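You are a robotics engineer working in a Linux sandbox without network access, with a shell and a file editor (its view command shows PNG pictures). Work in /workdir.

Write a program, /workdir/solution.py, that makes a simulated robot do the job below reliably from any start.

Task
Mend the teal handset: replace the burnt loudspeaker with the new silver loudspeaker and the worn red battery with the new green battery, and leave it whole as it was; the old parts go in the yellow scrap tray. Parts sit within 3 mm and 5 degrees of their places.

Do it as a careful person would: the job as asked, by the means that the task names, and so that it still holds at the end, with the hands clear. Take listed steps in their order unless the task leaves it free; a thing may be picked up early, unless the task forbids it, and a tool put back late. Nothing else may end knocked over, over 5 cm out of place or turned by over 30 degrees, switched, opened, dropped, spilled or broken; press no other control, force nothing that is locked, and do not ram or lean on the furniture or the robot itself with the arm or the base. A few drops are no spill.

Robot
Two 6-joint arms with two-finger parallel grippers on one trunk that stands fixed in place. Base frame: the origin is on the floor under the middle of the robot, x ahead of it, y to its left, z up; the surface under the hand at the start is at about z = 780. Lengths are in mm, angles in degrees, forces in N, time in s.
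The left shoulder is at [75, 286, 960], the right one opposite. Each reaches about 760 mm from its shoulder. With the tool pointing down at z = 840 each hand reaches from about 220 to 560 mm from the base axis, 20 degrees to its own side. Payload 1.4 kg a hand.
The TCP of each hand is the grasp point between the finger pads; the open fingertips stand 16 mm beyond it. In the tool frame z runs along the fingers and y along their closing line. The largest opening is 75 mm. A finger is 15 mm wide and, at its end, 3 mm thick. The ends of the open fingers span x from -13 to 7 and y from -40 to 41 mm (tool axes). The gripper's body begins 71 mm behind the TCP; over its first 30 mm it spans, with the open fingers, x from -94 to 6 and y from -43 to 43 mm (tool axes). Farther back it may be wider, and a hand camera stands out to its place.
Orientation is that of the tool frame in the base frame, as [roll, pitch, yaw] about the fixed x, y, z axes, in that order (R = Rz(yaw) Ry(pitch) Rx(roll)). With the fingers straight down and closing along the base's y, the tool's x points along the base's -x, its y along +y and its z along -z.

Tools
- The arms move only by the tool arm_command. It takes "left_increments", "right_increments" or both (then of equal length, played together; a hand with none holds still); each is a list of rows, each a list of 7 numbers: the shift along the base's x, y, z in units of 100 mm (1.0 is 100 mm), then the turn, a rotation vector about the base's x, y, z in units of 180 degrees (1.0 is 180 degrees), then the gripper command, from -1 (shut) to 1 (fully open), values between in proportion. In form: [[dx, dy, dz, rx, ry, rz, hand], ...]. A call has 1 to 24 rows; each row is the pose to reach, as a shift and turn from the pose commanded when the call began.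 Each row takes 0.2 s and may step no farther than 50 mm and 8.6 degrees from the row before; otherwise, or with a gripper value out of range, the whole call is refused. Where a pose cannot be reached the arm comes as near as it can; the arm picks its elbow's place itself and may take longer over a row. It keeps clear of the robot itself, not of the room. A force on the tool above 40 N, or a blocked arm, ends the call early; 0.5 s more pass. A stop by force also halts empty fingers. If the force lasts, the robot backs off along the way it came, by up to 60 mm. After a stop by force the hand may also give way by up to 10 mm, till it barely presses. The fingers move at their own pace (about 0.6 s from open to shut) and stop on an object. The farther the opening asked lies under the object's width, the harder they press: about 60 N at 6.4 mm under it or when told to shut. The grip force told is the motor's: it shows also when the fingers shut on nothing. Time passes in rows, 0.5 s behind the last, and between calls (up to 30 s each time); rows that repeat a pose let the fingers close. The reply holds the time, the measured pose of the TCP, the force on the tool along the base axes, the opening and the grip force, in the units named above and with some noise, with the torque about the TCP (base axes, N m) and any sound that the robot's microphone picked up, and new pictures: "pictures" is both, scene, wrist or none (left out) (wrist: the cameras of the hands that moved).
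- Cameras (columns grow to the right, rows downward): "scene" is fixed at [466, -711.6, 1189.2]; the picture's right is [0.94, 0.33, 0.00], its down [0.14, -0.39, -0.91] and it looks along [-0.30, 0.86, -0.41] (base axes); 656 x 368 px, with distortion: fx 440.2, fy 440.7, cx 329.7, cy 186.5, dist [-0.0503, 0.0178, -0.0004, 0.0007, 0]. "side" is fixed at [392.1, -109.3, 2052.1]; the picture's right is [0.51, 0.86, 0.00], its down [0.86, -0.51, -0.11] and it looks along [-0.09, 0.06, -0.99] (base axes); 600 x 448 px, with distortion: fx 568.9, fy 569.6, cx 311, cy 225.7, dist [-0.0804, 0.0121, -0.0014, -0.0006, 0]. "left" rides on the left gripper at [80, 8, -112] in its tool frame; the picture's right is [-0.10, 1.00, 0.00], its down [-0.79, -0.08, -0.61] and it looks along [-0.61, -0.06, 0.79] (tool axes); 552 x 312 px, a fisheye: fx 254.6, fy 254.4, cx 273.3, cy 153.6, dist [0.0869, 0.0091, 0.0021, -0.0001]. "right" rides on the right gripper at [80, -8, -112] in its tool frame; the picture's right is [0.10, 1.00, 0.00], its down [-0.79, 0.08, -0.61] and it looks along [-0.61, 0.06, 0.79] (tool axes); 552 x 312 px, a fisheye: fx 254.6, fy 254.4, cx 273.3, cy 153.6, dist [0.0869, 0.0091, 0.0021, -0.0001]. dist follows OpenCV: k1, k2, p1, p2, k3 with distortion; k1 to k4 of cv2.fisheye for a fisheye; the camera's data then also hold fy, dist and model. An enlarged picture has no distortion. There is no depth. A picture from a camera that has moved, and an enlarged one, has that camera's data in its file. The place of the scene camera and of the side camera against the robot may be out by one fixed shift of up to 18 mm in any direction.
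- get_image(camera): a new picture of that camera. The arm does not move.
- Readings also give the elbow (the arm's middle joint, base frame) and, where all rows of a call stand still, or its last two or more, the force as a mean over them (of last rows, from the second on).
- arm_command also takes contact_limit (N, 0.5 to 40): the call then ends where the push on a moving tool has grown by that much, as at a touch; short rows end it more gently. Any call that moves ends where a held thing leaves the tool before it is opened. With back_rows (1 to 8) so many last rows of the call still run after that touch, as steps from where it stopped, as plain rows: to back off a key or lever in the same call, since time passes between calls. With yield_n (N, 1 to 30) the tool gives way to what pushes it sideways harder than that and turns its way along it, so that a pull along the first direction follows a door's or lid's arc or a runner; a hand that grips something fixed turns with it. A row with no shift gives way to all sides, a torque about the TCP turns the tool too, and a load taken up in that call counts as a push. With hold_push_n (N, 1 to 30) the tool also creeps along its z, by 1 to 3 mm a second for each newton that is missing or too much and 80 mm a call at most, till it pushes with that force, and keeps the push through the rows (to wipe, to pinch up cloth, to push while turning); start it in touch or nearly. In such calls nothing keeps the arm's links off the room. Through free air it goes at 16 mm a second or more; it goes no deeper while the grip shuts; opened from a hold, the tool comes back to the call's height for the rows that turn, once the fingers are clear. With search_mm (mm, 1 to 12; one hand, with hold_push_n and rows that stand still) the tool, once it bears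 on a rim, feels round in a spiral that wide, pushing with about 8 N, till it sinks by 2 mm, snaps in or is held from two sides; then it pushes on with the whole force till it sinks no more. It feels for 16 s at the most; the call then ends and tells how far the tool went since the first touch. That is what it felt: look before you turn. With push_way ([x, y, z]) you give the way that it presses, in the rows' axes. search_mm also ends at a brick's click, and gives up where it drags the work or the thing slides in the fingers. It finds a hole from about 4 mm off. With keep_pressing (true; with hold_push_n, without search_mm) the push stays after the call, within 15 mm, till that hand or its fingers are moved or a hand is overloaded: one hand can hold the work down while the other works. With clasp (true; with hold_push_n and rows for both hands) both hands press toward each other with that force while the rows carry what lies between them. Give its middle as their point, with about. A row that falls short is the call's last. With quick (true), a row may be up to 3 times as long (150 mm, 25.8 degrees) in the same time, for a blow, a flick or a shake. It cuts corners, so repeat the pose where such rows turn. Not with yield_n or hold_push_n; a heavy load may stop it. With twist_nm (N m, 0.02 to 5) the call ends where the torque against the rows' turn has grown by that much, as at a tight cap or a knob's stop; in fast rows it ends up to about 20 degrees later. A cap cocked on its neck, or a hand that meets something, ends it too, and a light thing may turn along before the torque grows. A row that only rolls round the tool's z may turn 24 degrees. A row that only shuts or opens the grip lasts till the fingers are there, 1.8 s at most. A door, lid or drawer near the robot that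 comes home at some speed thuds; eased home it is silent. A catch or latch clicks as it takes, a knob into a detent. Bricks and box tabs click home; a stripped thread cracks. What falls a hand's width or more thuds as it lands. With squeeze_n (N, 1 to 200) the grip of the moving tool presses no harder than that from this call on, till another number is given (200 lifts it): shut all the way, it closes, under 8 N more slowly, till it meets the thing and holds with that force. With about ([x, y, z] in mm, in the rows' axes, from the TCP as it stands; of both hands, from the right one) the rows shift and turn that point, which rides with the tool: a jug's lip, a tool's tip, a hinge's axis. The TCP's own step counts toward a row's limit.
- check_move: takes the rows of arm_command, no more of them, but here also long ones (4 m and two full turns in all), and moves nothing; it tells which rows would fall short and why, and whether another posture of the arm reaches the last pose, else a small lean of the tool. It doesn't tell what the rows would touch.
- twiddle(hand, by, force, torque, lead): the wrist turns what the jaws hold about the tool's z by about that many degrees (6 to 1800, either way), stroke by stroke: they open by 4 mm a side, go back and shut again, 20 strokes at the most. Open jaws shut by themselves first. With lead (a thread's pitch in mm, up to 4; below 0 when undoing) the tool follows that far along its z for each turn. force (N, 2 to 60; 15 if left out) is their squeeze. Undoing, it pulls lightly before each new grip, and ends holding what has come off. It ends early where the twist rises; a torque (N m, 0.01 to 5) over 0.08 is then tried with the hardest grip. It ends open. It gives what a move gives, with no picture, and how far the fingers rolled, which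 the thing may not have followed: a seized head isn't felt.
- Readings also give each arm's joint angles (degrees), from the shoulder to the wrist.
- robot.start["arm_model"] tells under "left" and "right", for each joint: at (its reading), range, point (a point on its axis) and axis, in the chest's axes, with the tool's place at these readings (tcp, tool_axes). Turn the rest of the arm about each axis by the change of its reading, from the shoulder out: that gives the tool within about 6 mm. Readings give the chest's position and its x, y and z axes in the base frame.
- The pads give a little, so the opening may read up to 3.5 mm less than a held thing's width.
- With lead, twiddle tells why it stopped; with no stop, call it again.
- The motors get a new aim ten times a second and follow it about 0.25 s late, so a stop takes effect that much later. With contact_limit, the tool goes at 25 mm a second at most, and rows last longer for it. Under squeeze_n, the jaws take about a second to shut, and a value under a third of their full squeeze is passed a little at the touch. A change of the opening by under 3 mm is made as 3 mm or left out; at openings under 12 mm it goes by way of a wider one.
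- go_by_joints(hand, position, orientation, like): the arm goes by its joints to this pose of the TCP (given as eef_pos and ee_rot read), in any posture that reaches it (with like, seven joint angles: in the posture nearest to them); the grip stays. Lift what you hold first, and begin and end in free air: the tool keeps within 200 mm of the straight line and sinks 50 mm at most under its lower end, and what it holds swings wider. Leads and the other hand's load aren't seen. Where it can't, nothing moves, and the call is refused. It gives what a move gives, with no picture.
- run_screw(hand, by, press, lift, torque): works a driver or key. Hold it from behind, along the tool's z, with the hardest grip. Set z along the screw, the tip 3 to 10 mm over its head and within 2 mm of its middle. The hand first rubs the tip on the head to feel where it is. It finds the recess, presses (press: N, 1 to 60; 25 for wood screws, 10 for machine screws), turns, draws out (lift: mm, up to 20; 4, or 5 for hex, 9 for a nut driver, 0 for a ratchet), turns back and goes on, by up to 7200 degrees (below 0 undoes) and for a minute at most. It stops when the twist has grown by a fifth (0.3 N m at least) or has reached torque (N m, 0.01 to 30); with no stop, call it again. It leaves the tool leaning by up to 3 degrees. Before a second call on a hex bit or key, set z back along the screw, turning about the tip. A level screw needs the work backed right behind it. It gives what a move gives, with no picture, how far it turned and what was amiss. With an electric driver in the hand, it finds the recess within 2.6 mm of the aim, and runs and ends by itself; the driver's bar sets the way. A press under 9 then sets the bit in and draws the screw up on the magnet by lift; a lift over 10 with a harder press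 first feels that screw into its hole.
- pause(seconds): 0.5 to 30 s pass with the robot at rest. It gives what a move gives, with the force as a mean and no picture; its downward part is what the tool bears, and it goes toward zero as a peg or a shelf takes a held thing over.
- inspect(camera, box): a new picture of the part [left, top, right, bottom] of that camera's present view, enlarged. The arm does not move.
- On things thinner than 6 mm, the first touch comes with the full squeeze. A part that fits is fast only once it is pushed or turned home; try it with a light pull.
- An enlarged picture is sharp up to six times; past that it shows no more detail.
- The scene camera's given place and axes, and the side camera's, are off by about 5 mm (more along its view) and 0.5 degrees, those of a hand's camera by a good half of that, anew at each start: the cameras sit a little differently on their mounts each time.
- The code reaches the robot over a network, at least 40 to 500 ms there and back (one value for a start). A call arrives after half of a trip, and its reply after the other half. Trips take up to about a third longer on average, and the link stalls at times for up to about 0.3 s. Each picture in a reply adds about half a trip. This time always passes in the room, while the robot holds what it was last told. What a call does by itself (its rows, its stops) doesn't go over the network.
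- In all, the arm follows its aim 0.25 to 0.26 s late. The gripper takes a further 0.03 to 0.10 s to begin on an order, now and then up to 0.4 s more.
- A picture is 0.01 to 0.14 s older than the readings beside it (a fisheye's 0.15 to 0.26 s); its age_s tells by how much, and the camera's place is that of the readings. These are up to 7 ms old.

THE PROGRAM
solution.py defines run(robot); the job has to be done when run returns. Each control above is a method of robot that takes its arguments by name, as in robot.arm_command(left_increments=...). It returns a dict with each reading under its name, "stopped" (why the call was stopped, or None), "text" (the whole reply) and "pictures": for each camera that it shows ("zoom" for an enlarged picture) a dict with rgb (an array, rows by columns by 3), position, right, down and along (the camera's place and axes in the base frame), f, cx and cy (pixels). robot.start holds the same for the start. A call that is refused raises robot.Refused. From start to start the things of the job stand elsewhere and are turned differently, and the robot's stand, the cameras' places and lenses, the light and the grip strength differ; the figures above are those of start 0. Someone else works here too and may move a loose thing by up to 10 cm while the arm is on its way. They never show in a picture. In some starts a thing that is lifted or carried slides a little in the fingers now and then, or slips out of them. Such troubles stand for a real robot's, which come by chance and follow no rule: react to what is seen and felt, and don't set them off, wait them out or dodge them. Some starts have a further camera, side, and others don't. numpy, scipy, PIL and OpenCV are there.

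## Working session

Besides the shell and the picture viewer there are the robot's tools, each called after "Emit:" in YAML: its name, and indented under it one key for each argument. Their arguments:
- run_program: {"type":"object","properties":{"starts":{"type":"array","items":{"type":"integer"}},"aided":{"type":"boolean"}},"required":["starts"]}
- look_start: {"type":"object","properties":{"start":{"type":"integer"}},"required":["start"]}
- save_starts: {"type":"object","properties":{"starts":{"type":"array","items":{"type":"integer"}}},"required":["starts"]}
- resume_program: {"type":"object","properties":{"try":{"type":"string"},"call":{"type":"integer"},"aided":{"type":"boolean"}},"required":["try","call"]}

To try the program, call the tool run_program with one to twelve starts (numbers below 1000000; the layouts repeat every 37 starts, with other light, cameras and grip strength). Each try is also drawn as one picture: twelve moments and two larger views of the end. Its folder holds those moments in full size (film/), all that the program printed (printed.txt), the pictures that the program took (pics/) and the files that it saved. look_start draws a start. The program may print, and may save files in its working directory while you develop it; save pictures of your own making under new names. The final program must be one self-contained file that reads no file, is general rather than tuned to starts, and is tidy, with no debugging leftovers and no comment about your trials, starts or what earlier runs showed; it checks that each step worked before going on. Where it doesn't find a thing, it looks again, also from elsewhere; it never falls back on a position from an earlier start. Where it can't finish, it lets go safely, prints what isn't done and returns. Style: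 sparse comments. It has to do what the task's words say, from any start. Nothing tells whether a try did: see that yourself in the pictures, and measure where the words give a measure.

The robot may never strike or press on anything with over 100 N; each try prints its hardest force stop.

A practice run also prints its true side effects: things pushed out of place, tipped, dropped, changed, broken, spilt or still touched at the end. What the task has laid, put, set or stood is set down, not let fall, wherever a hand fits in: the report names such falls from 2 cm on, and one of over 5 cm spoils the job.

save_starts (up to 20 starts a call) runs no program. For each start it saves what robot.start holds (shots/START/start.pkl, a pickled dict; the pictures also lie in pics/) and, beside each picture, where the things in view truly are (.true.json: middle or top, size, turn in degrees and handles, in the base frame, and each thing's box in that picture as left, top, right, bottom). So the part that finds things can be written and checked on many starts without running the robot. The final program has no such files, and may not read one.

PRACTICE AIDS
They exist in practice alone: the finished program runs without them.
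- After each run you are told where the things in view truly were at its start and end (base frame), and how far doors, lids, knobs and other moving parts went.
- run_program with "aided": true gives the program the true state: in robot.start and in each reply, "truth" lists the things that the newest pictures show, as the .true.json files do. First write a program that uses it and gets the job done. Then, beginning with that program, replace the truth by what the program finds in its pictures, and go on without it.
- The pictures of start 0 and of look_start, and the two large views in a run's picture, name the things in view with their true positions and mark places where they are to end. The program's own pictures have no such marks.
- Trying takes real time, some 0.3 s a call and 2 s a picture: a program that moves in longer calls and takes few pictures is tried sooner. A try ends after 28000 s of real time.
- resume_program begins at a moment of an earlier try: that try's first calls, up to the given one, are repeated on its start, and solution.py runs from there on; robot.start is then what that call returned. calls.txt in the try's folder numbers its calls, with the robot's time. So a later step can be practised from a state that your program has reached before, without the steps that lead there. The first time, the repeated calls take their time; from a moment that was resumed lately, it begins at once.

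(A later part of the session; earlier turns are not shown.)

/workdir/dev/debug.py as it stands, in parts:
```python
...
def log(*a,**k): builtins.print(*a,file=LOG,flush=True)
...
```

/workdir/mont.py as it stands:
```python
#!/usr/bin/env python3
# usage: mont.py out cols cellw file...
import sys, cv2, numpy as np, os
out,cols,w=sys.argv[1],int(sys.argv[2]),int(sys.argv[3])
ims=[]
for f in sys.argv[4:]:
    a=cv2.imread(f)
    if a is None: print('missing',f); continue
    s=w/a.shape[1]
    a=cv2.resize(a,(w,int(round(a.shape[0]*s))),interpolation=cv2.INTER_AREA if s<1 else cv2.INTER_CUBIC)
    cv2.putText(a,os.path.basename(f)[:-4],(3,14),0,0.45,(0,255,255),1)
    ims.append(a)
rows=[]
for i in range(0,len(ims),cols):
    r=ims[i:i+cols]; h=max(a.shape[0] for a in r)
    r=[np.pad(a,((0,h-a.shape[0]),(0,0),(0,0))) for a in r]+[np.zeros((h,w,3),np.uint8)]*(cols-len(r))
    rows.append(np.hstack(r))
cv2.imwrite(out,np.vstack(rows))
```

```bash
cd /workdir; cat > pre.sh <<'E'
#!/bin/bash
# context before each PRINT Trying: pre.sh run n
grep -n -B${2:-6} "PRINT Trying" runs/$1/log.txt | cut -c1-${3:-215}
E
chmod +x pre.sh; ./pre.sh 041_start1 4 | head -12; echo; ./pre.sh 041_start13 4 | head -24; echo; ./pre.sh 041_start2 6 | head -16; echo;  ./pre.sh 041_start8 6 | head -8
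```

```text
52-  * pull_off c35 left
53-  * hold_down c35 right 16
54-        c36 r t39 n13 [ 148.5  388.  -108. ] -> [406.1  75.9  83.1] F [-0.8 -2.4  1.5] op 0.0 q119/-22
55-      see v14 c37 r handset 0.36 13 at [515.06 105.99  24.75] [ 0.71  0.24 -1.84] moved [10.5  -0.35  4.91]
56:PRINT Trying again: the holder was not made out.
--
74-  * pull_off c50 left
75-  * hold_down c50 right 16
76-        c51 r t56 n13 [ 148.8  388.9 -106.6] -> [405.9  75.5  83.4] F [-0.3  0.1  1.3] op 0.0 q120/-22
77-      see v19 c52 r handset 0.29 48 at [494.32 114.72  24.41] [ 0.86  0.4  -2.92] moved [-10.47   7.83   4.48]
78:PRINT Trying again: the holder was not made out.
--

27-    correct left bend [ 0.15 -0.5   0.31] offset [-11.38  -8.45  -8.28]
28-        c19 l t24 n7 [-26.2 -25.8 -20.7] -> [436.2 -54.8  80. ] F [ 3.4 -2.6  0. ] op 75.0 q58/51
29-        c20 l t25 n2 [0. 0. 0.] -> [436.9 -55.1  79. ] F [-0.8  1.6 -0.4] op 24.2 q58/51
30-      tips v8 0.43 [ 6.33  3.13 -7.19]
31:PRINT Trying again: the left fingertips were not made out.
--
168-  * pull_off c129 left
169-  * hold_down c129 right 16
170-        c130 r t152 n8 [  87.9  233.5 -100.7] -> [350.2 -68.9  85.9] F [ 0.4 -1.   1.5] op 0.0 q154/-32
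171-      see v39 c131 r handset 0.30 20 at [456.42 -55.52  27.42] [ 0.18 -0.14 -4.08] moved [ 5.51 -0.53  9.07]
172:PRINT Trying again: the holder was not made out.
--
192-  * pull_off c146 left
193-  * hold_down c146 right 16
194-        c147 r t170 n8 [  87.6  233.8 -100.4] -> [351.5 -68.2  86. ] F [-2.6 -1.7  1.1] op 0.0 q154/-31
195-      see v45 c148 r handset 0.30 21 at [456.34 -57.43  27.32] [ 0.35  0.27 -3.88] moved [ 5.48 -2.43  8.97]
196:PRINT Trying again: the holder was not made out.
--
214-  * pull_off c161 left
215-  * hold_down c161 right 16
216-        c162 r t186 n8 [  88.1  234.9 -100.6] -> [351.8 -67.7  87.1] F [-0.8 -1.1  1.1] op 0.0 q154/-32
217-      see v50 c163 r handset 0.47 26 at [455.61 -56.86  27.39] [ 0.4   0.05 -3.63] moved [ 4.73 -1.88  9.04]
218:PRINT Trying again: the holder was not made out.
--

26-        c19 l t21 n2 [  8.  -22.6  -1.2] -> [465.4 -13.3  98.6] F [-1.1  0.6 -0.4] op 74.9 q46/67
27-      see v9 c20 l handset 0.98 343 at [464.82 -23.14  25.68] [-4.12 -4.01  0.99] moved [-0.63  0.56 -2.22]
28-    correct left bend [4.72 4.23 1.7 ] offset [10.87 10.43 -1.66]
29-        c21 l t22 n1 [ -7.8 -13.8 -24.1] -> [457.6 -27.5  73.4] F [ 5.8 -3.2 -0.4] op 74.9 q52/60
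30-        c22 l t23 n2 [0. 0. 0.] -> [458.  -27.8  75.5] F [-1.3  0.4  0.2] op 24.0 q53/59
31-      tips v10 0.52 [-2.56 -0.86  3.09]
32:PRINT Trying again: the left fingertips were not made out.
--
38-      see v11 c26 l handset 0.99 334 at [455.86   4.97  20.97] [ 0.39  0.24 -1.95] moved [-2.2   1.3   0.13]
39-      see v12 c27 l handset 0.97 337 at [455.85   4.94  20.96] [ 0.38  0.25 -1.95] moved [-0.01 -0.03 -0.01]
40-    correct left bend [4.53 3.84 1.97] offset [12.21 10.6  -2.01]
41-        c28 l t26 n1 [ -2.6 -13.7 -30.5] -> [455.3 -26.9  76.7] F [-0.1 -1.1  1.3] op 74.6 q54/59
42-        c29 l t28 n2 [0. 0. 0.] -> [455.2 -26.6  75.9] F [ 0.9 -0.5  0.1] op 24.0 q54/59
43-      tips v13 0.57 [-2.48 -1.08  3.05]
44:PRINT Trying again: the left fingertips were not made out.
--

25-        c17 l t23 n1 [-5.1 -0.7 -0.2] -> [506.4  66.7 100.4] F [ 3.1 -1.2  0.3] op 74.9 q44/72
26-      see v7 c18 l handset 0.99 347 at [508.8   57.31  19.16] [-1.44  2.11 -2.67] moved [ 1.67 -0.1   1.91]
27-    correct left bend [-3.32  1.56 -3.72] offset [-8.59 -6.48  2.76]
28-        c19 l t24 n1 [  5.5  -4.2 -31.6] -> [511.8  61.9  69.8] F [0.3 0.5 1.1] op 74.9 q49/66
29-        c20 l t25 n2 [0. 0. 0.] -> [510.7  61.7  68.5] F [ 0.7  0.  -0.5] op 24.1 q50/66
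30-      tips v8 0.55 [ 6.37 -0.12 -2.74]
31:PRINT Trying again: the left fingertips were not made out.
--
```

```bash
cd /workdir && grep -h "tips v" runs/041_*/log.txt; python3 mont.py /tmp/m.png 3 440 runs/041_start1/v014.jpg runs/041_start1/v019.jpg runs/041_start13/v039.jpg runs/041_start13/v008.jpg runs/041_start2/v010.jpg runs/041_start8/v008.jpg
```

```text
      tips v2 0.91 [ 1.44  0.98 -1.06]
      tips v6 0.95 [ 0.19 -1.61  0.24]
      tips v4 0.98 [ 4.07  1.76 -4.32]
      tips v8 0.43 [ 6.33  3.13 -7.19]
      tips v11 0.80 [ 0.68  3.09 -7.26]
      tips v4 0.98 [ 3.7   2.12 -3.58]
      tips v10 0.52 [-2.56 -0.86  3.09]
      tips v13 0.57 [-2.48 -1.08  3.05]
      tips v16 0.64 [-2.55 -0.9   2.75]
      tips v4 1.00 [ 1.82 -1.1  -6.83]
      tips v14 0.82 [-1.92 -4.16 -0.93]
      tips v4 0.93 [ 0.75 -1.15  0.85]
      tips v8 0.55 [ 6.37 -0.12 -2.74]
      tips v11 0.61 [ 6.76  0.1  -2.83]
      tips v2 0.98 [-1.06  0.98  0.09]
      tips v6 1.00 [ 4.39  3.38 -3.81]
```

View /tmp/m.png

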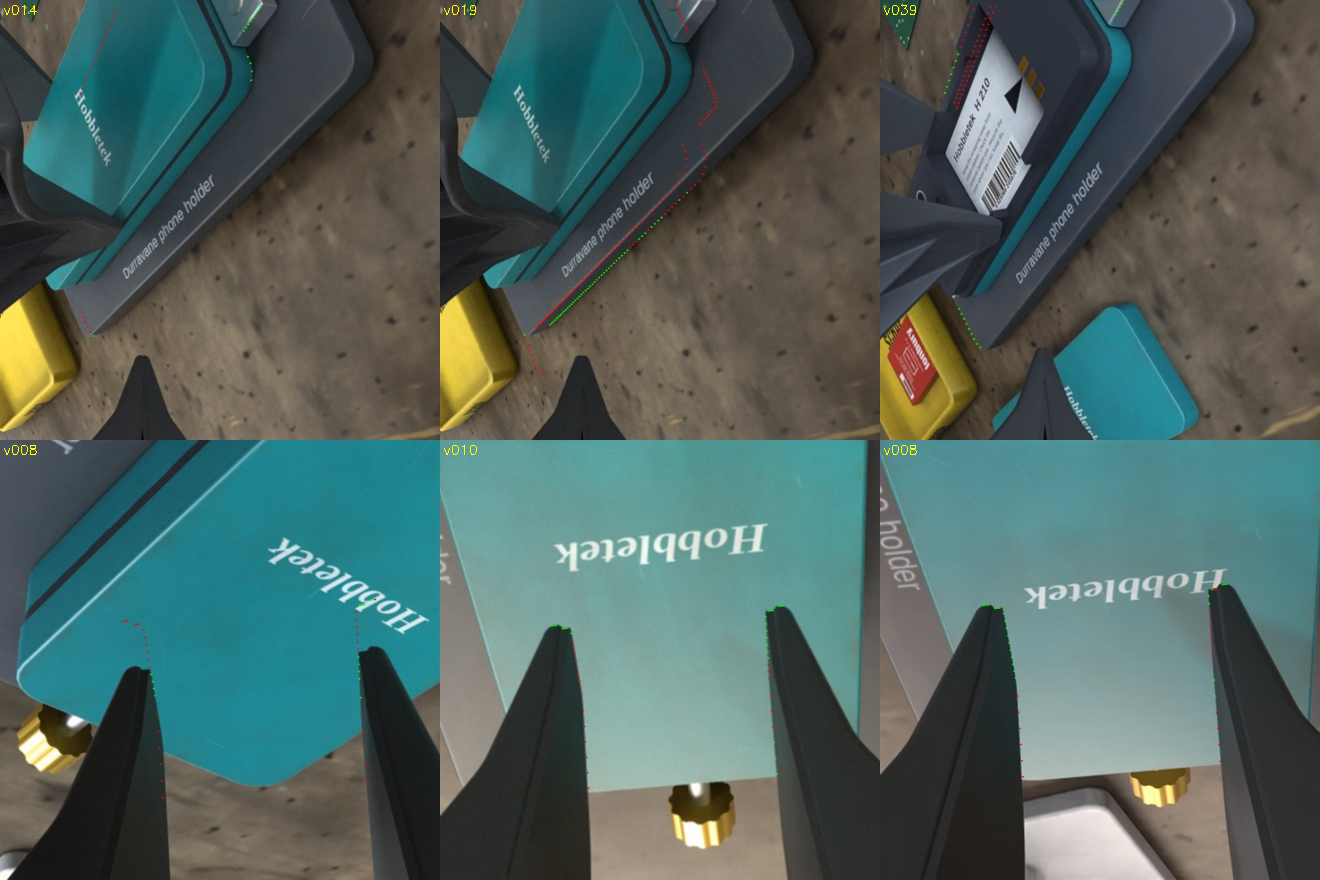

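```bash
cd /workdir && ls && wc -l src/*.py dev/*.py && cat src/a_core.py
```

```text
__pycache__
b.sh
camtool.py
dev
mont.py
ov.py
pics
pre.sh
runs
shots
solution.py
src
src_old1
start0
x.sh
   294 src/a_core.py
    99 src/b_models.py
   243 src/c_hand.py
   462 src/d_job.py
    27 dev/align.py
    33 dev/arms.py
   105 dev/ba.py
    20 dev/ba2.py
   109 dev/debug.py
     7 dev/e1.py
    26 dev/e10.py
    19 dev/e11.py
    17 dev/e12.py
    25 dev/e13.py
    17 dev/e14.py
    16 dev/e15.py
    19 dev/e16.py
    16 dev/e17.py
     7 dev/e18.py
    18 dev/e19.py
    17 dev/e2.py
    11 dev/e3.py
    20 dev/e4.py
    15 dev/e5.py
     6 dev/e6.py
    26 dev/e7.py
    23 dev/e8.py
    68 dev/e9.py
    25 dev/fing.py
    25 dev/fing2.py
    11 dev/k2.py
    23 dev/k3.py
    29 dev/kin.py
    72 dev/lib0.py
    75 dev/lib1.py
   102 dev/m0.py
    41 dev/meas.py
    15 dev/orth.py
    11 dev/t1.py
     8 dev/t2.py
    14 dev/t3.py
    23 dev/t4.py
    12 dev/t5.py
     4 dev/t6.py
   106 dev/vis0.py
  2361 total
"""Replace the loudspeaker and the battery of the teal handset.

Poses are 4 x 4 matrices in mm. Every part is modelled where it sits in the handset: the origin is on
the table under the holder's middle, y runs towards the loudspeaker and z up. A hand's readings are
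some millimetres and degrees off, so each hand steers by what its own camera sees of a thing.
"""
from collections import namedtuple

import cv2
import numpy as np
from numpy.linalg import inv, norm
from scipy.ndimage import gaussian_filter1d
from scipy.spatial.transform import Rotation

TABLE = 780.0


class Trouble(Exception):
    """A step that did not work."""


# ---------------------------------------------------------------- geometry

def pose(axes=np.eye(3), at=(0, 0, 0)):
    T = np.eye(4)
    T[:3, :3], T[:3, 3] = axes, at
    return T


def shift(x=0.0, y=0.0, z=0.0):
    return pose(at=(x, y, z))


def turn(x=0.0, y=0.0, z=0.0):
    return pose(Rotation.from_rotvec([x, y, z], degrees=True).as_matrix())


def apply(T, points):
    return np.asarray(points, float) @ T[:3, :3].T + T[:3, 3]


def rotvec(T):
    return Rotation.from_matrix(T[:3, :3]).as_rotvec(degrees=True)


def yaw_of(T):
    return np.degrees(np.arctan2(T[1, 0], T[0, 0]))


def levelled(T):
    return pose(turn(z=yaw_of(T))[:3, :3], T[:3, 3])


def difference(start, end):
    """Shift and turn from one pose to another, along and about the base's axes."""
    return np.r_[end[:3, 3] - start[:3, 3], rotvec(end @ inv(start))]


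def moved(start, way):
    return pose((turn(*way[3:]) @ start)[:3, :3], start[:3, 3] + way[:3])


DOWN = turn(y=180)


# ---------------------------------------------------------------- pictures

COLOURS = {
    'teal': (-1.0, 0.1, 0.9), 'green': (-0.6, 1.2, -0.6), 'red': (1.0, -0.5, -0.5),
    'gold': (0.5, 0.5, -1.0), 'light': (0.33, 0.33, 0.33), 'dim': (1.0, 1.0, 1.0),
}


class View:
    """A picture and its camera."""

    def __init__(self, picture):
        self.rgb, self.f, self.centre = picture['rgb'], picture['f'], np.array([picture['cx'], picture['cy']])
        self.lens, self.dist = picture.get('model'), picture.get('dist')
        u, _, v = np.linalg.svd(np.array([picture['right'], picture['down'], picture['along']], float).T)
        self.camera = pose(u @ v, picture['position'])
        self.size = np.array(self.rgb.shape[1::-1])
        self.hidden = []
        self.channels = {}

    def pixels(self, X):
        """Pixels of points given in the camera's frame."""
        if self.dist is None:
            return X[:, :2] / X[:, 2:] * self.f + self.centre
        k, r = self.dist, np.maximum(norm(X[:, :2], axis=1), 1e-9)
        angle = np.arctan2(r, X[:, 2])
        if self.lens == 'fisheye':
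            radius = angle * (1 + k[0] * angle ** 2 + k[1] * angle ** 4)
        else:
            t = np.tan(np.minimum(angle, 1.1))
            radius = t * (1 + k[0] * t ** 2 + k[1] * t ** 4)
        return X[:, :2] * (radius / r)[:, None] * self.f + self.centre

    def channel(self, name):
        if name not in self.channels:
            rgb = cv2.GaussianBlur(self.rgb.astype(np.float32), (0, 0), 0.7)
            if name == 'steel':
                self.channels[name] = 5 * (rgb[..., 2] - rgb[..., 0]) / (rgb[..., 2] + rgb[..., 0] + 20)
            else:
                self.channels[name] = rgb @ np.float32(COLOURS[name]) / 100
        return self.channels[name]

    def sample(self, name, u):
        u = u.astype(np.float32)
        return cv2.remap(self.channel(name), u[..., 0], u[..., 1], cv2.INTER_LINEAR, borderMode=cv2.BORDER_REPLICATE)

    def shows(self, X, solids=()):
        """Which points lie in the picture and outside the outlines of the convex solids."""
        mask = np.zeros(self.rgb.shape[:2], np.uint8)
        for solid in list(solids) + self.hidden:
            solid = solid[solid[:, 2] > 5]
            if len(solid) > 2:
                hull = cv2.convexHull(self.pixels(solid).clip(-2e4, 2e4).astype(np.int32))
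                cv2.fillConvexPoly(mask, hull, 1)
                cv2.polylines(mask, [hull], True, 1, 6)
        u = self.pixels(X)
        seen = (u > 3).all(1) & (u < self.size - 4).all(1) & (X[:, 2] > 10)
        seen[seen] = mask[u[seen, 1].astype(int), u[seen, 0].astype(int)] == 0
        return seen


# ---------------------------------------------------------------- fitting edges

# The colour channel falls (sign 1) or rises (sign -1) along `out`. `wall` keeps only the points whose
# wall faces the camera (1) or faces away (-1); `under` are solids of the same model that hide them.
Edge = namedtuple('Edge', 'points along out channel sign wall weight under')
Fit = namedtuple('Fit', 'pose share count')


def outline(width, length, radius, middle=(0, 0), step=2.0):
    """Points and outward normals round a rectangle with rounded corners."""
    points, normals = [], []
    for k, corner in enumerate(((1, 1), (-1, 1), (-1, -1), (1, -1))):
        n = np.array([np.cos(k * np.pi / 2), np.sin(k * np.pi / 2)])
        reach, half = (width / 2, length / 2 - radius) if k % 2 == 0 else (length / 2, width / 2 - radius)
        count = int(2 * half / step + 0.5)
        for s in (np.arange(count) + 0.5) / max(count, 1):
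            points.append(n * reach + np.array([-n[1], n[0]]) * (2 * s - 1) * half)
            normals.append(n)
        count = int(radius * np.pi / 2 / step + 0.5)
        for s in (np.arange(count) + 0.5) / max(count, 1):
            n = np.array([np.cos((k + s) * np.pi / 2), np.sin((k + s) * np.pi / 2)])
            points.append(np.multiply(corner, (width / 2 - radius, length / 2 - radius)) + radius * n)
            normals.append(n)
    return np.array(points) + middle, np.array(normals)


def circle(diameter, middle=(0, 0), step=1.5):
    return outline(diameter, diameter, diameter / 2, middle, step)


def joined(outlines):
    return tuple(np.concatenate(column) for column in zip(*outlines))


def edge(shape, z, channel, sign=1, wall=0, weight=1.0, where=None, under=()):
    points, normals = shape
    keep = slice(None) if where is None else where(*points.T)
    points, normals = np.insert(points[keep], 2, z, axis=1), np.insert(normals[keep], 2, 0, axis=1)
    return Edge(points, np.cross([0, 0, 1], normals), normals, channel, sign, wall, weight, under)


def prism(width, length, radius, bottom, top, middle=(0, 0)):
    points = outline(width, length, radius, middle, 3)[0]
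    return np.concatenate([np.insert(points, 2, z, axis=1) for z in (bottom, top)])


def visible(view, T, e):
    """The visible points of an edge, with their pixels and their normals in the picture."""
    keep = e.wall * ((inv(T)[:3, 3] - e.points) * e.out).sum(1) >= 0
    keep &= view.shows(apply(T, e.points), [apply(T, solid) for solid in e.under])
    points = e.points[keep]
    u = view.pixels(apply(T, points))
    n = (view.pixels(apply(T, points + 0.1 * e.along[keep])) - u)[:, ::-1] * [1, -1]
    n *= np.sign(((view.pixels(apply(T, points + 0.1 * e.out[keep])) - u) * n).sum(1))[:, None]
    return points, u, n / np.maximum(norm(n, axis=1), 1e-9)[:, None]


def strongest(view, e, u, n, radius):
    """The strongest step of the edge's colour along each normal, and whether it is clear."""
    s = np.arange(-radius - 2, radius + 2.01, 0.5)
    grid, side = u[:, None] + n[:, None] * s[None, :, None], (n[:, ::-1] * [1, -1])[:, None]
    profile = sum(view.sample(e.channel, grid + k * side) for k in (-1.5, 0, 1.5)) / 3
    step = -2 * e.sign * gaussian_filter1d(profile, 1.5, axis=1, order=1)
    k, i = step[:, 4:-4].argmax(1) + 4, np.arange(len(u))
    a, b, c = step[i, k - 1], step[i, k], step[i, k + 1]
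    offset = s[k] + 0.25 * (a - c) / np.minimum(a - 2 * b + c, -1e-6)
    return u + n * offset.clip(-radius, radius)[:, None], (b > 0.035) & (abs(offset) < radius)


def fit(view, model, guess, radii=(12, 6, 3, 2), stiff=0.5):
    """Pose of a model near the guess. `stiff` holds its turn to the guess, in pixels a degree."""
    T = first = inv(view.camera) @ guess
    prior = np.repeat([(57.3 * stiff) ** 2, 0.0025], 3)
    for radius in radii:
        rows = []
        for e in model:
            points, u, n = visible(view, T, e)
            if len(points):
                found, clear = strongest(view, e, u, n, radius)
                rows.append((points, found, n, clear * e.weight))
        if not rows:
            return Fit(guess, 0.0, 0)
        points, found, n, weight = (np.concatenate(column) for column in zip(*rows))
        for k in range(8):
            X = apply(T, points)
            middle, miss = X.mean(0), ((view.pixels(X) - found) * n).sum(1)
            J = np.c_[n / X[:, 2:], -(n * X[:, :2]).sum(1) / X[:, 2] ** 2] * view.f
            J = np.c_[np.cross(X - middle, J), J]
            w = weight / (1 + (miss / max(0.8, radius / (1.5 + 0.5 * k))) ** 2) ** 2
            away = np.r_[np.radians(rotvec(T @ inv(first))), middle - apply(first, points).mean(0)]
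            d = -np.linalg.solve(J.T @ (J * w[:, None]) + np.diag(prior), J.T @ (w * miss) + prior * away)
            T = shift(*(middle + d[3:])) @ turn(*np.degrees(d[:3])) @ shift(*-middle) @ T
    good = (weight > 0) & (abs(miss) < max(1.3, 0.25 * view.f / middle[2]))
    return Fit(view.camera @ T, good.mean(), int(good.sum()))


def slide(view, model, guess, reach, step):
    """The guess, slid in its own plane to where the picture fits the model best, and the score there."""
    steps = np.arange(-reach, reach + 0.1, step)
    moves = np.stack(np.meshgrid(steps, steps), -1).reshape(-1, 2)
    T, score = inv(view.camera) @ guess, np.zeros(len(moves))
    for e in model:
        points, _, n = (column[::2] for column in visible(view, T, e))
        if len(points):
            X = apply(T, points)[None] + (moves @ T[:3, :2].T)[:, None]
            u = view.pixels(X.reshape(-1, 3)).reshape(len(moves), -1, 2)
            n = n * max(2, 0.7 * step * view.f / X[..., 2].mean())
            contrast = e.sign * (view.sample(e.channel, u - n) - view.sample(e.channel, u + n))
            score += e.weight * contrast.clip(-0.1, 0.3).sum(1)
    return score.max(), guess @ shift(*moves[score.argmax()])


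def match(view, model, guess, yaws):
    """The best fit of a model within a centimetre or two of the guess."""
    middle = apply(guess, np.concatenate([e.points for e in model]).mean(0))
    ray = view.camera[:3, 3] - middle
    scale = view.f / norm(ray)
    radii = (int(np.clip(2.2 * scale, 6, 26)), int(np.clip(scale, 4, 10)), 3, 2)
    fits = [fit(view, model, slide(view, model, guess, 4.8, 0.8)[1], radii)]
    if fits[0].share < 0.93:
        starts = [slide(view, model, shift(*(middle + rise * ray / norm(ray))) @ turn(z=yaw) @ shift(*-middle) @ guess, 14, 1.75)
                  for yaw in yaws for rise in (-24, -12, 0, 12, 24)]
        fits += [fit(view, model, start, radii) for _, start in sorted(starts, key=lambda start: -start[0])[:3]]
        fits.append(fit(view, model, max(fits, key=merit).pose, radii))
    return max(fits, key=merit)


def merit(found):
    return found.share * found.count


# ---------------------------------------------------------------- finding by colour

# A patch of colour that gives a thing away: its size, and its middle in the thing's frame.
Mark = namedtuple('Mark', 'colour width length middle')


def from_above(view, centre, reach, step):
    """The picture laid on the level plane through the centre: rows along y, columns along x."""
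    steps = np.arange(-reach, reach + 0.1, step)
    grid = np.stack(np.broadcast_arrays(steps[None], steps[:, None], 0.0), -1) + centre
    X = apply(inv(view.camera), grid.reshape(-1, 3))
    u = view.pixels(X).reshape(len(steps), -1, 2).astype(np.float32)
    return cv2.remap(view.rgb, u, None, cv2.INTER_LINEAR).astype(np.float32), view.shows(X).reshape(u.shape[:2])


def patches(view, mark, centre, reach=220):
    """The misfit and pose of patches like the mark, the likeliest first."""
    step = min(2, mark.width / 12)
    rgb, seen = from_above(view, centre, reach, step)
    tint = rgb @ np.float32(COLOURS[mark.colour]) / (rgb.mean(2) + 20 if mark.colour != 'light' else 255)
    tint, found = cv2.GaussianBlur(tint, (0, 0), 0.8) * seen, []
    for level in np.arange(0.15, 1.3, 0.1):
        for contour in cv2.findContours(np.uint8(tint > level), cv2.RETR_LIST, cv2.CHAIN_APPROX_SIMPLE)[0]:
            at, size, angle = cv2.minAreaRect(contour)
            size = (np.array(size) + 1) * step
            if size[0] > size[1]:
                size, angle = size[::-1], angle + 90
            misfit = abs(np.log(size / (mark.width, mark.length))).sum()
            misfit += max(0, 0.7 - cv2.contourArea(contour) * step ** 2 / (size - step + 1e-6).prod())
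            at = np.array(at) * step - reach
            if misfit < 0.8:
                found.append((misfit + norm(at) / reach / 4 - 0.8 * level, at, (angle + 90) % 180 - 90))
    kept = []
    for misfit, at, angle in sorted(found, key=lambda f: f[0]):
        if all(norm(at - other) > mark.width / 2 for _, other, _ in kept):
            kept.append((misfit, at, angle))
    return [(misfit, shift(*centre) @ shift(*at) @ turn(z=angle)) for misfit, at, angle in kept]
```

```bash
cd /workdir && cat src/b_models.py
```

```text
# ---------------------------------------------------------------- models

def holder_edges(under):
    jaws = outline(33.45, 152.45, 0.3, step=1)
    return [
        edge(jaws, 18.7, 'light', wall=-1, where=lambda x, y: abs(y) > 65, under=under),
        edge(jaws, 18, 'light', wall=1, weight=0.3, where=lambda x, y: (abs(y) > 65) & (abs(x) > 5), under=under),
        edge(outline(40, 127.45, 0, step=1.5), 18.7, 'light', sign=-1, wall=1, where=lambda x, y: abs(x) < 15, under=under),
        edge(outline(91.9, 176, 6.3, step=3), 11.35, 'steel', wall=-1, weight=0.3,
             where=lambda x, y: (y > 0) | (abs(x) > 9), under=under),
        edge(outline(54.1, 125.7, 7), 12.7, 'teal', wall=1, weight=0.5, where=lambda x, y: abs(x) > 19),
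    ]


def pad_edges(opening):
    """The outline of the two fingertips against the teal cover, in the frame of their flat ends."""
    points, along, out = [], [], []
    for side in (1, -1):
        y = side * opening / 2
        for a, b, n, count in (((4.5, y, 0), (-4.5, y, 0), (0, -side, 0), 10),
                               ((-6.5, y, -1), (-14, y, -7.5), (0, -side, 0), 6),
                               ((5.3, y + 0.4 * side, 0), (5.3, y + 0.9 * side, 0), (1, 0, 1), 3),
                               ((5.7, y + 1.7 * side, 0.25), (5.7, y + 2.2 * side, 0.25), (1, 0, 1), 3)):
            points += list(np.linspace(a, b, count))
            along += [np.subtract(b, a)] * count
            out += [n] * count
    return [Edge(np.array(points), np.array(along), np.array(out, float), 'teal', -1, 0, 1.0, ())]


def finger_solids(opening):
    profile = ((7, -7, 1, 4), (7, -35, -24, 9), (7, -95, -61, 30))
    solids = [np.array([(x, side * (opening / 2 + t), z) for near, far, z, thick in pair
                        for x in (near, far) for t in (-1, thick)])
              for side in (1, -1) for pair in (profile[:2], profile[1:])]
    return solids + [np.array([(x, y, z) for x in (7, -95) for y in (-60, 60) for z in (-61, -86)], float)]


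def polygon(corners, step=1.5):
    """Points and outward normals along corners given anticlockwise."""
    sides = []
    for a, b in zip(np.array(corners, float), np.roll(corners, -1, axis=0)):
        count = int(norm(b - a) / step)
        sides.append((np.linspace(a, b, count + 2)[1:-1], np.tile((b - a)[::-1] * [1, -1] / norm(b - a), (count, 1))))
    return joined(sides)


def battery_edges(colour):
    return [
        edge(outline(42, 60.7, 1, (0, -8.95)), 28.8, colour, wall=-1),
        edge(outline(16.9, 12.4, 1.2, (0.05, -11.3), 1.5), 29.1, colour, sign=-1, weight=0.5),
        edge(outline(19.4, 6.8, 0, (-7.55, 13.55), 1.5), 29.1, colour, sign=-1),
    ]


def disc_edges(colour, sign):
    """The raised middle of a loudspeaker."""
    return [edge(circle(12.3, (0, 42), 0.7), z, colour, sign, wall) for z, wall in ((23, -1), (22.6, 1))]


COVER_SOLID = prism(55, 126.8, 7, 24, 33)
FRAME_SOLID = np.r_[prism(54, 126, 7, 21, 23), prism(49.6, 122, 6, 19, 31)]
BATTERY_SOLID = prism(42, 60.7, 1, 23, 29, (0, -8.95))
SPEAKER_SOLID = prism(20, 20, 10, 17, 23, (0, 42))
BODY_SOLID = prism(54, 126, 7, 12, 21)
HOLDER_SOLID = np.r_[prism(92, 176, 6, 0, 12), COVER_SOLID]
TRAY_SOLID = prism(100, 130, 10, 0, 20)
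BLOCK_SOLID = prism(84, 120, 1, 9, 15, (-6, 12.5))

COVER = [
    edge(outline(55.05, 126.4, 7), 32.3, 'teal', wall=-1),
    edge(outline(55, 126.6, 7), 24.2, 'teal', wall=1, weight=0.4),
    edge(circle(8.35, (18.1, 41.05), 0.8), 32.9, 'light'),
    edge(circle(6.1, (18.1, 41.05), 0.8), 32.9, 'light', sign=-1),
]
CONTACTS = joined([outline(3, 4.2, 0, (x, -41.9), 1.2) for x in (-15.95, -10.9, -5.9)])
FRAME = [
    edge(circle(8.35, (14.9, 40.9), 1), 31.05, 'light'),
    edge(circle(6.65, (14.9, 40.9), 1), 31.05, 'light', sign=-1),
    edge(CONTACTS, 31.05, 'gold', weight=0.5, where=lambda x, y: y < -40),
]
WELL = [
    edge(outline(41.1, 60, 1, (0, -8.9)), 22.75, 'light', wall=-1),
    edge(outline(42.7, 61.75, 0, (0, -8.8)), 31, 'light', wall=1, where=lambda x, y: (y < -23) | (y > 5)),
    edge(polygon([(0.05, -32.9), (4.1, -22.1), (-4, -22.1)]), 22.7, 'light', sign=-1),
]
RIM = [
    edge(outline(54, 126, 7, (0, 0.1)), 21, 'teal', wall=-1),
    edge(outline(49.5, 121.6, 5.1), 20.9, 'teal', sign=-1, weight=0.5),
    edge(outline(36.2, 29.55, 0.5, (0, -4.9)), 17.05, 'light'),
]
SEAM = [edge(outline(53.6, 125.4, 7, (0.1, 0.2)), 20.6, 'teal', sign=-1, wall=1, weight=0.5)]
SOCKET = [edge(circle(24.4, (0, 42)), 19.25, 'green', sign=-1, wall=-1, under=[SPEAKER_SOLID])]
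BURNT, SILVER = disc_edges('red', -1), disc_edges('gold', 1)
TRAY = [edge(outline(100, 130, 10, step=3), 19, 'gold', where=lambda x, y: (abs(x) < 40) | (abs(y) < 55))]

CLOSED = holder_edges([BODY_SOLID, COVER_SOLID]) + COVER
FRAMED = holder_edges([BODY_SOLID, FRAME_SOLID]) + FRAME + SEAM
BARE = holder_edges([BODY_SOLID]) + RIM
```

```bash
cd /workdir && cat src/c_hand.py
```

```text
# ---------------------------------------------------------------- hands

CARRY = 43
STILL = np.zeros(6)


class Hand:
    """One arm. Its `pose` is that of the middle between the fingers' flat ends."""

    def __init__(self, robot, side):
        self.robot, self.side = robot, side
        self.sign = 1 if side == 'left' else -1
        self.offset, self.bend, self.tip = np.eye(4), np.eye(4), shift(z=16)
        self.grip, self.resting = 1.0, False
        self.load, self.held, self.stuck, self.pushed = None, None, False, np.zeros(3)
        self.read(robot.start)
        self.aim, self.samples = self.tool, 1
        arm = robot.start['arm_model'][side]
        used = [j for j, (low, high) in enumerate(arm['range']) if high > low]
        self.axes, self.points, self.home_angles, self.limits = (
            np.array(arm[key], float)[used] for key in ('axis', 'point', 'at', 'range'))
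        self.home = pose(np.transpose(arm['tool_axes']), arm['tcp'])
        self.chest = np.array(robot.start['chest position'])
        self.eye = View(robot.start['pictures'][side])
        self.mount = inv(self.tool) @ self.eye.camera

    def read(self, reply):
        axes = Rotation.from_euler('xyz', reply[self.side + '_ee_rot'], degrees=True).as_matrix()
        self.tool = pose(axes, reply[self.side + '_eef_pos'])
        self.force = np.array(reply[self.side + '_wrist_force'])
        self.opening = reply[self.side + '_opening']
        return reply

    @property
    def frame(self):
        """The tool's pose with the known errors of the readings taken out."""
        return self.offset @ self.tool @ self.bend

    @property
    def pose(self):
        return self.frame @ self.tip

    def reading_for(self, goal):
        return inv(self.offset) @ goal @ inv(self.bend @ self.tip)

    def straighten(self, seen, yaw):
        """Learn the wrist's error from a level thing, and return where that thing then is."""
        wrist = self.frame @ shift(z=-150)
        swing = moved(wrist, np.r_[0, 0, 0, rotvec(turn(z=yaw) @ inv(seen))]) @ inv(wrist)
        self.bend = self.bend @ inv(self.frame) @ swing @ self.frame
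        return swing @ seen

    def play(self, rows, **options):
        """Rows of shift (mm) and turn (degrees) from the pose commanded now."""
        sent = [[float(v) for v in (*np.divide(row[:3], 100), *np.divide(row[3:], 180), self.grip)] for row in rows]
        reply = self.read(self.robot.arm_command(**{self.side + '_increments': sent}, **options))
        self.resting = False
        if reply['stopped'] or 'out of reach' in reply['text']:
            self.aim, self.samples = self.tool, 0
        else:
            self.aim = moved(self.aim, rows[-1])
        if self.load:
            self.load.pose = self.pose @ inv(self.held)
            if self.opening < self.load.width - 4:
                part, self.load, self.stuck = self.load, None, False
                part.pose = part.lying(part.pose)
                raise Trouble(f'the {part.name} slipped out of the fingers')
        return reply

    def move(self, goal, step=35.0, rest=0):
        """Go through free air. The joints stick and slip, so the commanded pose is averaged over moves."""
        way = difference(self.aim, self.reading_for(goal))
        count = int(np.clip(np.ceil(max(norm(way[:3]) / step, norm(way[3:]) / 7.5)), 1, 24 - rest))
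        reply = self.play([way * min(1, (k + 1) / count) for k in range(count + rest)])
        if reply['stopped']:
            raise Trouble(f'the {self.side} hand was stopped on its way')
        lag = difference(self.aim, self.tool)
        self.samples = 1 if norm(lag[:3]) > 5 else min(self.samples + 1, 3)
        self.aim = moved(self.aim, lag / self.samples)

    def nudge(self, way, rows=2, **options):
        """Shift the commanded pose, also against what the hand touches."""
        return self.play([np.r_[np.multiply(way, min(1, (k + 1) / rows)), 0, 0, 0] for k in range(rows + 1)], **options)

    def clear_height(self):
        if self.load:
            return TABLE + CARRY + self.held[2, 3] - self.load.bottom
        return TABLE + 70

    def rise(self):
        lack = self.clear_height() - self.pose[2, 3]
        if lack > 4:
            self.move(shift(z=lack) @ self.pose, step=10 if self.load else 25)

    def travel(self, goal):
        """Go over the things on the table to the goal, or to the clear height above it."""
        self.rise()
        goal = shift(z=max(0, self.clear_height() - goal[2, 3])) @ goal
        for _ in range(2):
            if norm(difference(self.pose, goal)) > 4:
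                self.move(goal, step=20 if self.load else 35)

    def rest(self):
        if not self.resting:
            self.travel(shift(260, 320 * self.sign, TABLE + 170) @ self.grasp(0, 0, 0))
            self.resting = True

    def open(self, width):
        self.grip = float(np.clip(width / 37.5 - 1, -1, 1))
        self.play([STILL] * 2)

    def close_on(self, part):
        """Grip a part; where the fingers catch on its wider seat, try a little higher."""
        for _ in range(3):
            self.grip = -1.0
            self.play([STILL] * 3, squeeze_n=part.squeeze)
            excess = self.opening - part.width
            if abs(excess) < 1.3:
                self.load = part
                return
            self.open(part.spread)
            if excess < 0:
                break
            self.nudge((0, 0, 1))
        raise Trouble(f'the grip on the {part.name} was not right')

    def touch_down(self):
        """Sink till what the hand holds stands on something."""
        for _ in range(5):
            before = self.pose[2, 3]
            if self.nudge((0, 0, -24), 12, contact_limit=10)['stopped'] and before - self.pose[2, 3] < 2:
                return
            if self.pose[2, 3] < TABLE - 20:
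                break
        raise Trouble('nothing to set the part down on')

    def release(self):
        part, self.load, self.stuck = self.load, None, False
        self.open(part.spread)
        self.rise()

    def push(self, way, force, depth):
        """Press on step by step, up to a force or a snap, and tell whether it snapped."""
        while norm(self.pushed) < depth:
            reply = self.nudge(way)
            self.pushed = np.zeros(3) if reply['stopped'] else self.pushed + way
            if 'snap' in reply['text']:
                return True
            if reply['stopped'] or 'out of reach' in reply['text'] or self.force[2] > force:
                break
        return False

    def pull(self, force):
        """Pull upwards step by step, up to a force, and tell whether the load came free."""
        start = self.pose[2, 3]
        while self.stuck and self.pushed[2] < 40 and self.pose[2, 3] < start + 9:
            reply = self.nudge((0, 0, 2.5))
            self.pushed = np.zeros(3) if reply['stopped'] else self.pushed + (0, 0, 2.5)
            if 'pop' in reply['text'] or (self.pose[2, 3] > start + 5 and abs(self.force[2]) < 5):
                self.stuck, self.pushed = False, np.zeros(3)
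            elif reply['stopped'] or -self.force[2] > force:
                break
        self.ease()
        return not self.stuck

    def ease(self):
        """Take back the push or pull."""
        back, self.pushed = -self.pushed * (0.85, 0.85, 1), np.zeros(3)
        if back.any():
            self.nudge(back, int(norm(back) / 6) + 1)
            self.aim, self.samples = self.tool, 0

    def view(self, picture):
        view = View(picture)
        view.camera = self.frame @ inv(self.tool) @ view.camera
        self.hide_in(view)
        return view

    def hide_in(self, view):
        view.hidden += [apply(inv(view.camera) @ self.pose, solid) for solid in finger_solids(self.opening)]

    def look_around(self):
        return self.view(self.robot.get_image(camera=self.side)['pictures'][self.side])

    def look(self, points, margin=14):
        """An enlarged picture of these points."""
        u = self.eye.pixels(apply(inv(self.frame @ self.mount), points))
        margin = np.maximum(margin, 36 - np.ptp(u, axis=0) / 2)
        low = np.clip(u.min(0) - margin, 0, self.eye.size - 40)
        high = np.clip(u.max(0) + margin, low + 40, self.eye.size)
        return self.view(self.robot.inspect(camera=self.side, box=[float(v) for v in (*low, *high)])['pictures']['zoom'])

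    def find_tips(self, axes, background):
        """Measure where the fingertips are for the camera, against a plain teal spot."""
        ray = axes @ (-0.55, 0, 0.83)
        self.move(pose(axes, background + ray * 22 / ray[2]))
        self.open(24)
        view = self.look(apply(self.pose, [(x, y, 0) for x in (-22, 18) for y in (-25, 25)]), 0)
        view.hidden = []
        found = fit(view, pad_edges(self.opening), self.pose, (60, 60, 60, 50, 20, 6, 3), stiff=100)
        tip = inv(self.frame) @ found.pose
        if found.share < 0.6 or norm(tip[:3, 3] - (0, 0, 16)) > 15:
            raise Trouble(f'the {self.side} fingertips were not made out')
        self.tip = shift(*tip[:3, 3])

    def grasp(self, y, z, lean, yaw=0):
        """Pose of the fingers across a part, with their lowest corner at z. They lean away from the camera."""
        above = shift(0, y, z + 5.3 * np.sin(np.radians(lean))) @ turn(z=self.sign * (yaw - 90)) @ DOWN
        return above @ shift(x=-min(0.3 * lean, 2.4)) @ turn(y=-lean)

    def angles(self, tool):
        """The joint angles at which the tool reads this pose, or None."""
        goal, q = shift(*-self.chest) @ tool, np.array([30.0, 45, 70, 60, 90, -45])
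        for _ in range(25):
            T, lines = np.eye(4), []
            for axis, point, angle in zip(self.axes, self.points, q - self.home_angles):
                lines.append((T[:3, :3] @ axis, apply(T, point)))
                spin = cv2.Rodrigues(axis * np.radians(angle))[0]
                T = T @ pose(spin, point - spin @ point)
            T = T @ self.home
            miss = difference(T, goal) * (1, 1, 1, 3, 3, 3)
            if norm(miss) < 0.5:
                return q
            axes, points = np.array(lines).transpose(1, 0, 2)
            J = np.c_[np.radians(np.cross(axes, T[:3, 3] - points)), 3 * axes].T
            q = q + np.linalg.solve(J.T @ J + 0.05 * np.eye(len(q)), J.T @ miss).clip(-15, 15)
        return None

    def reaches(self, goal, spare=0):
        """Whether the arm takes this pose with its elbow bent and its joints, as read and in truth, off their stops."""
        for tool, slack in ((goal @ inv(self.tip), 8 + spare), (self.reading_for(goal), 4)):
            q = self.angles(tool)
            if q is None or q[2] < 38 or (q < self.limits[:, 0] + slack).any() or (q > self.limits[:, 1] - slack).any():
                return False
        return True

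    def lean_for(self, places, y, z, yaw=0, most=40, spare=0):
        """The least lean with which a part can be gripped at all these places, and lifted."""
        for lean in range(0, most + 1, 2):
            if all(self.reaches(shift(z=h) @ place @ self.grasp(y, z, lean, yaw), spare) for h in (30, 0) for place in places):
                return lean
        return None
```

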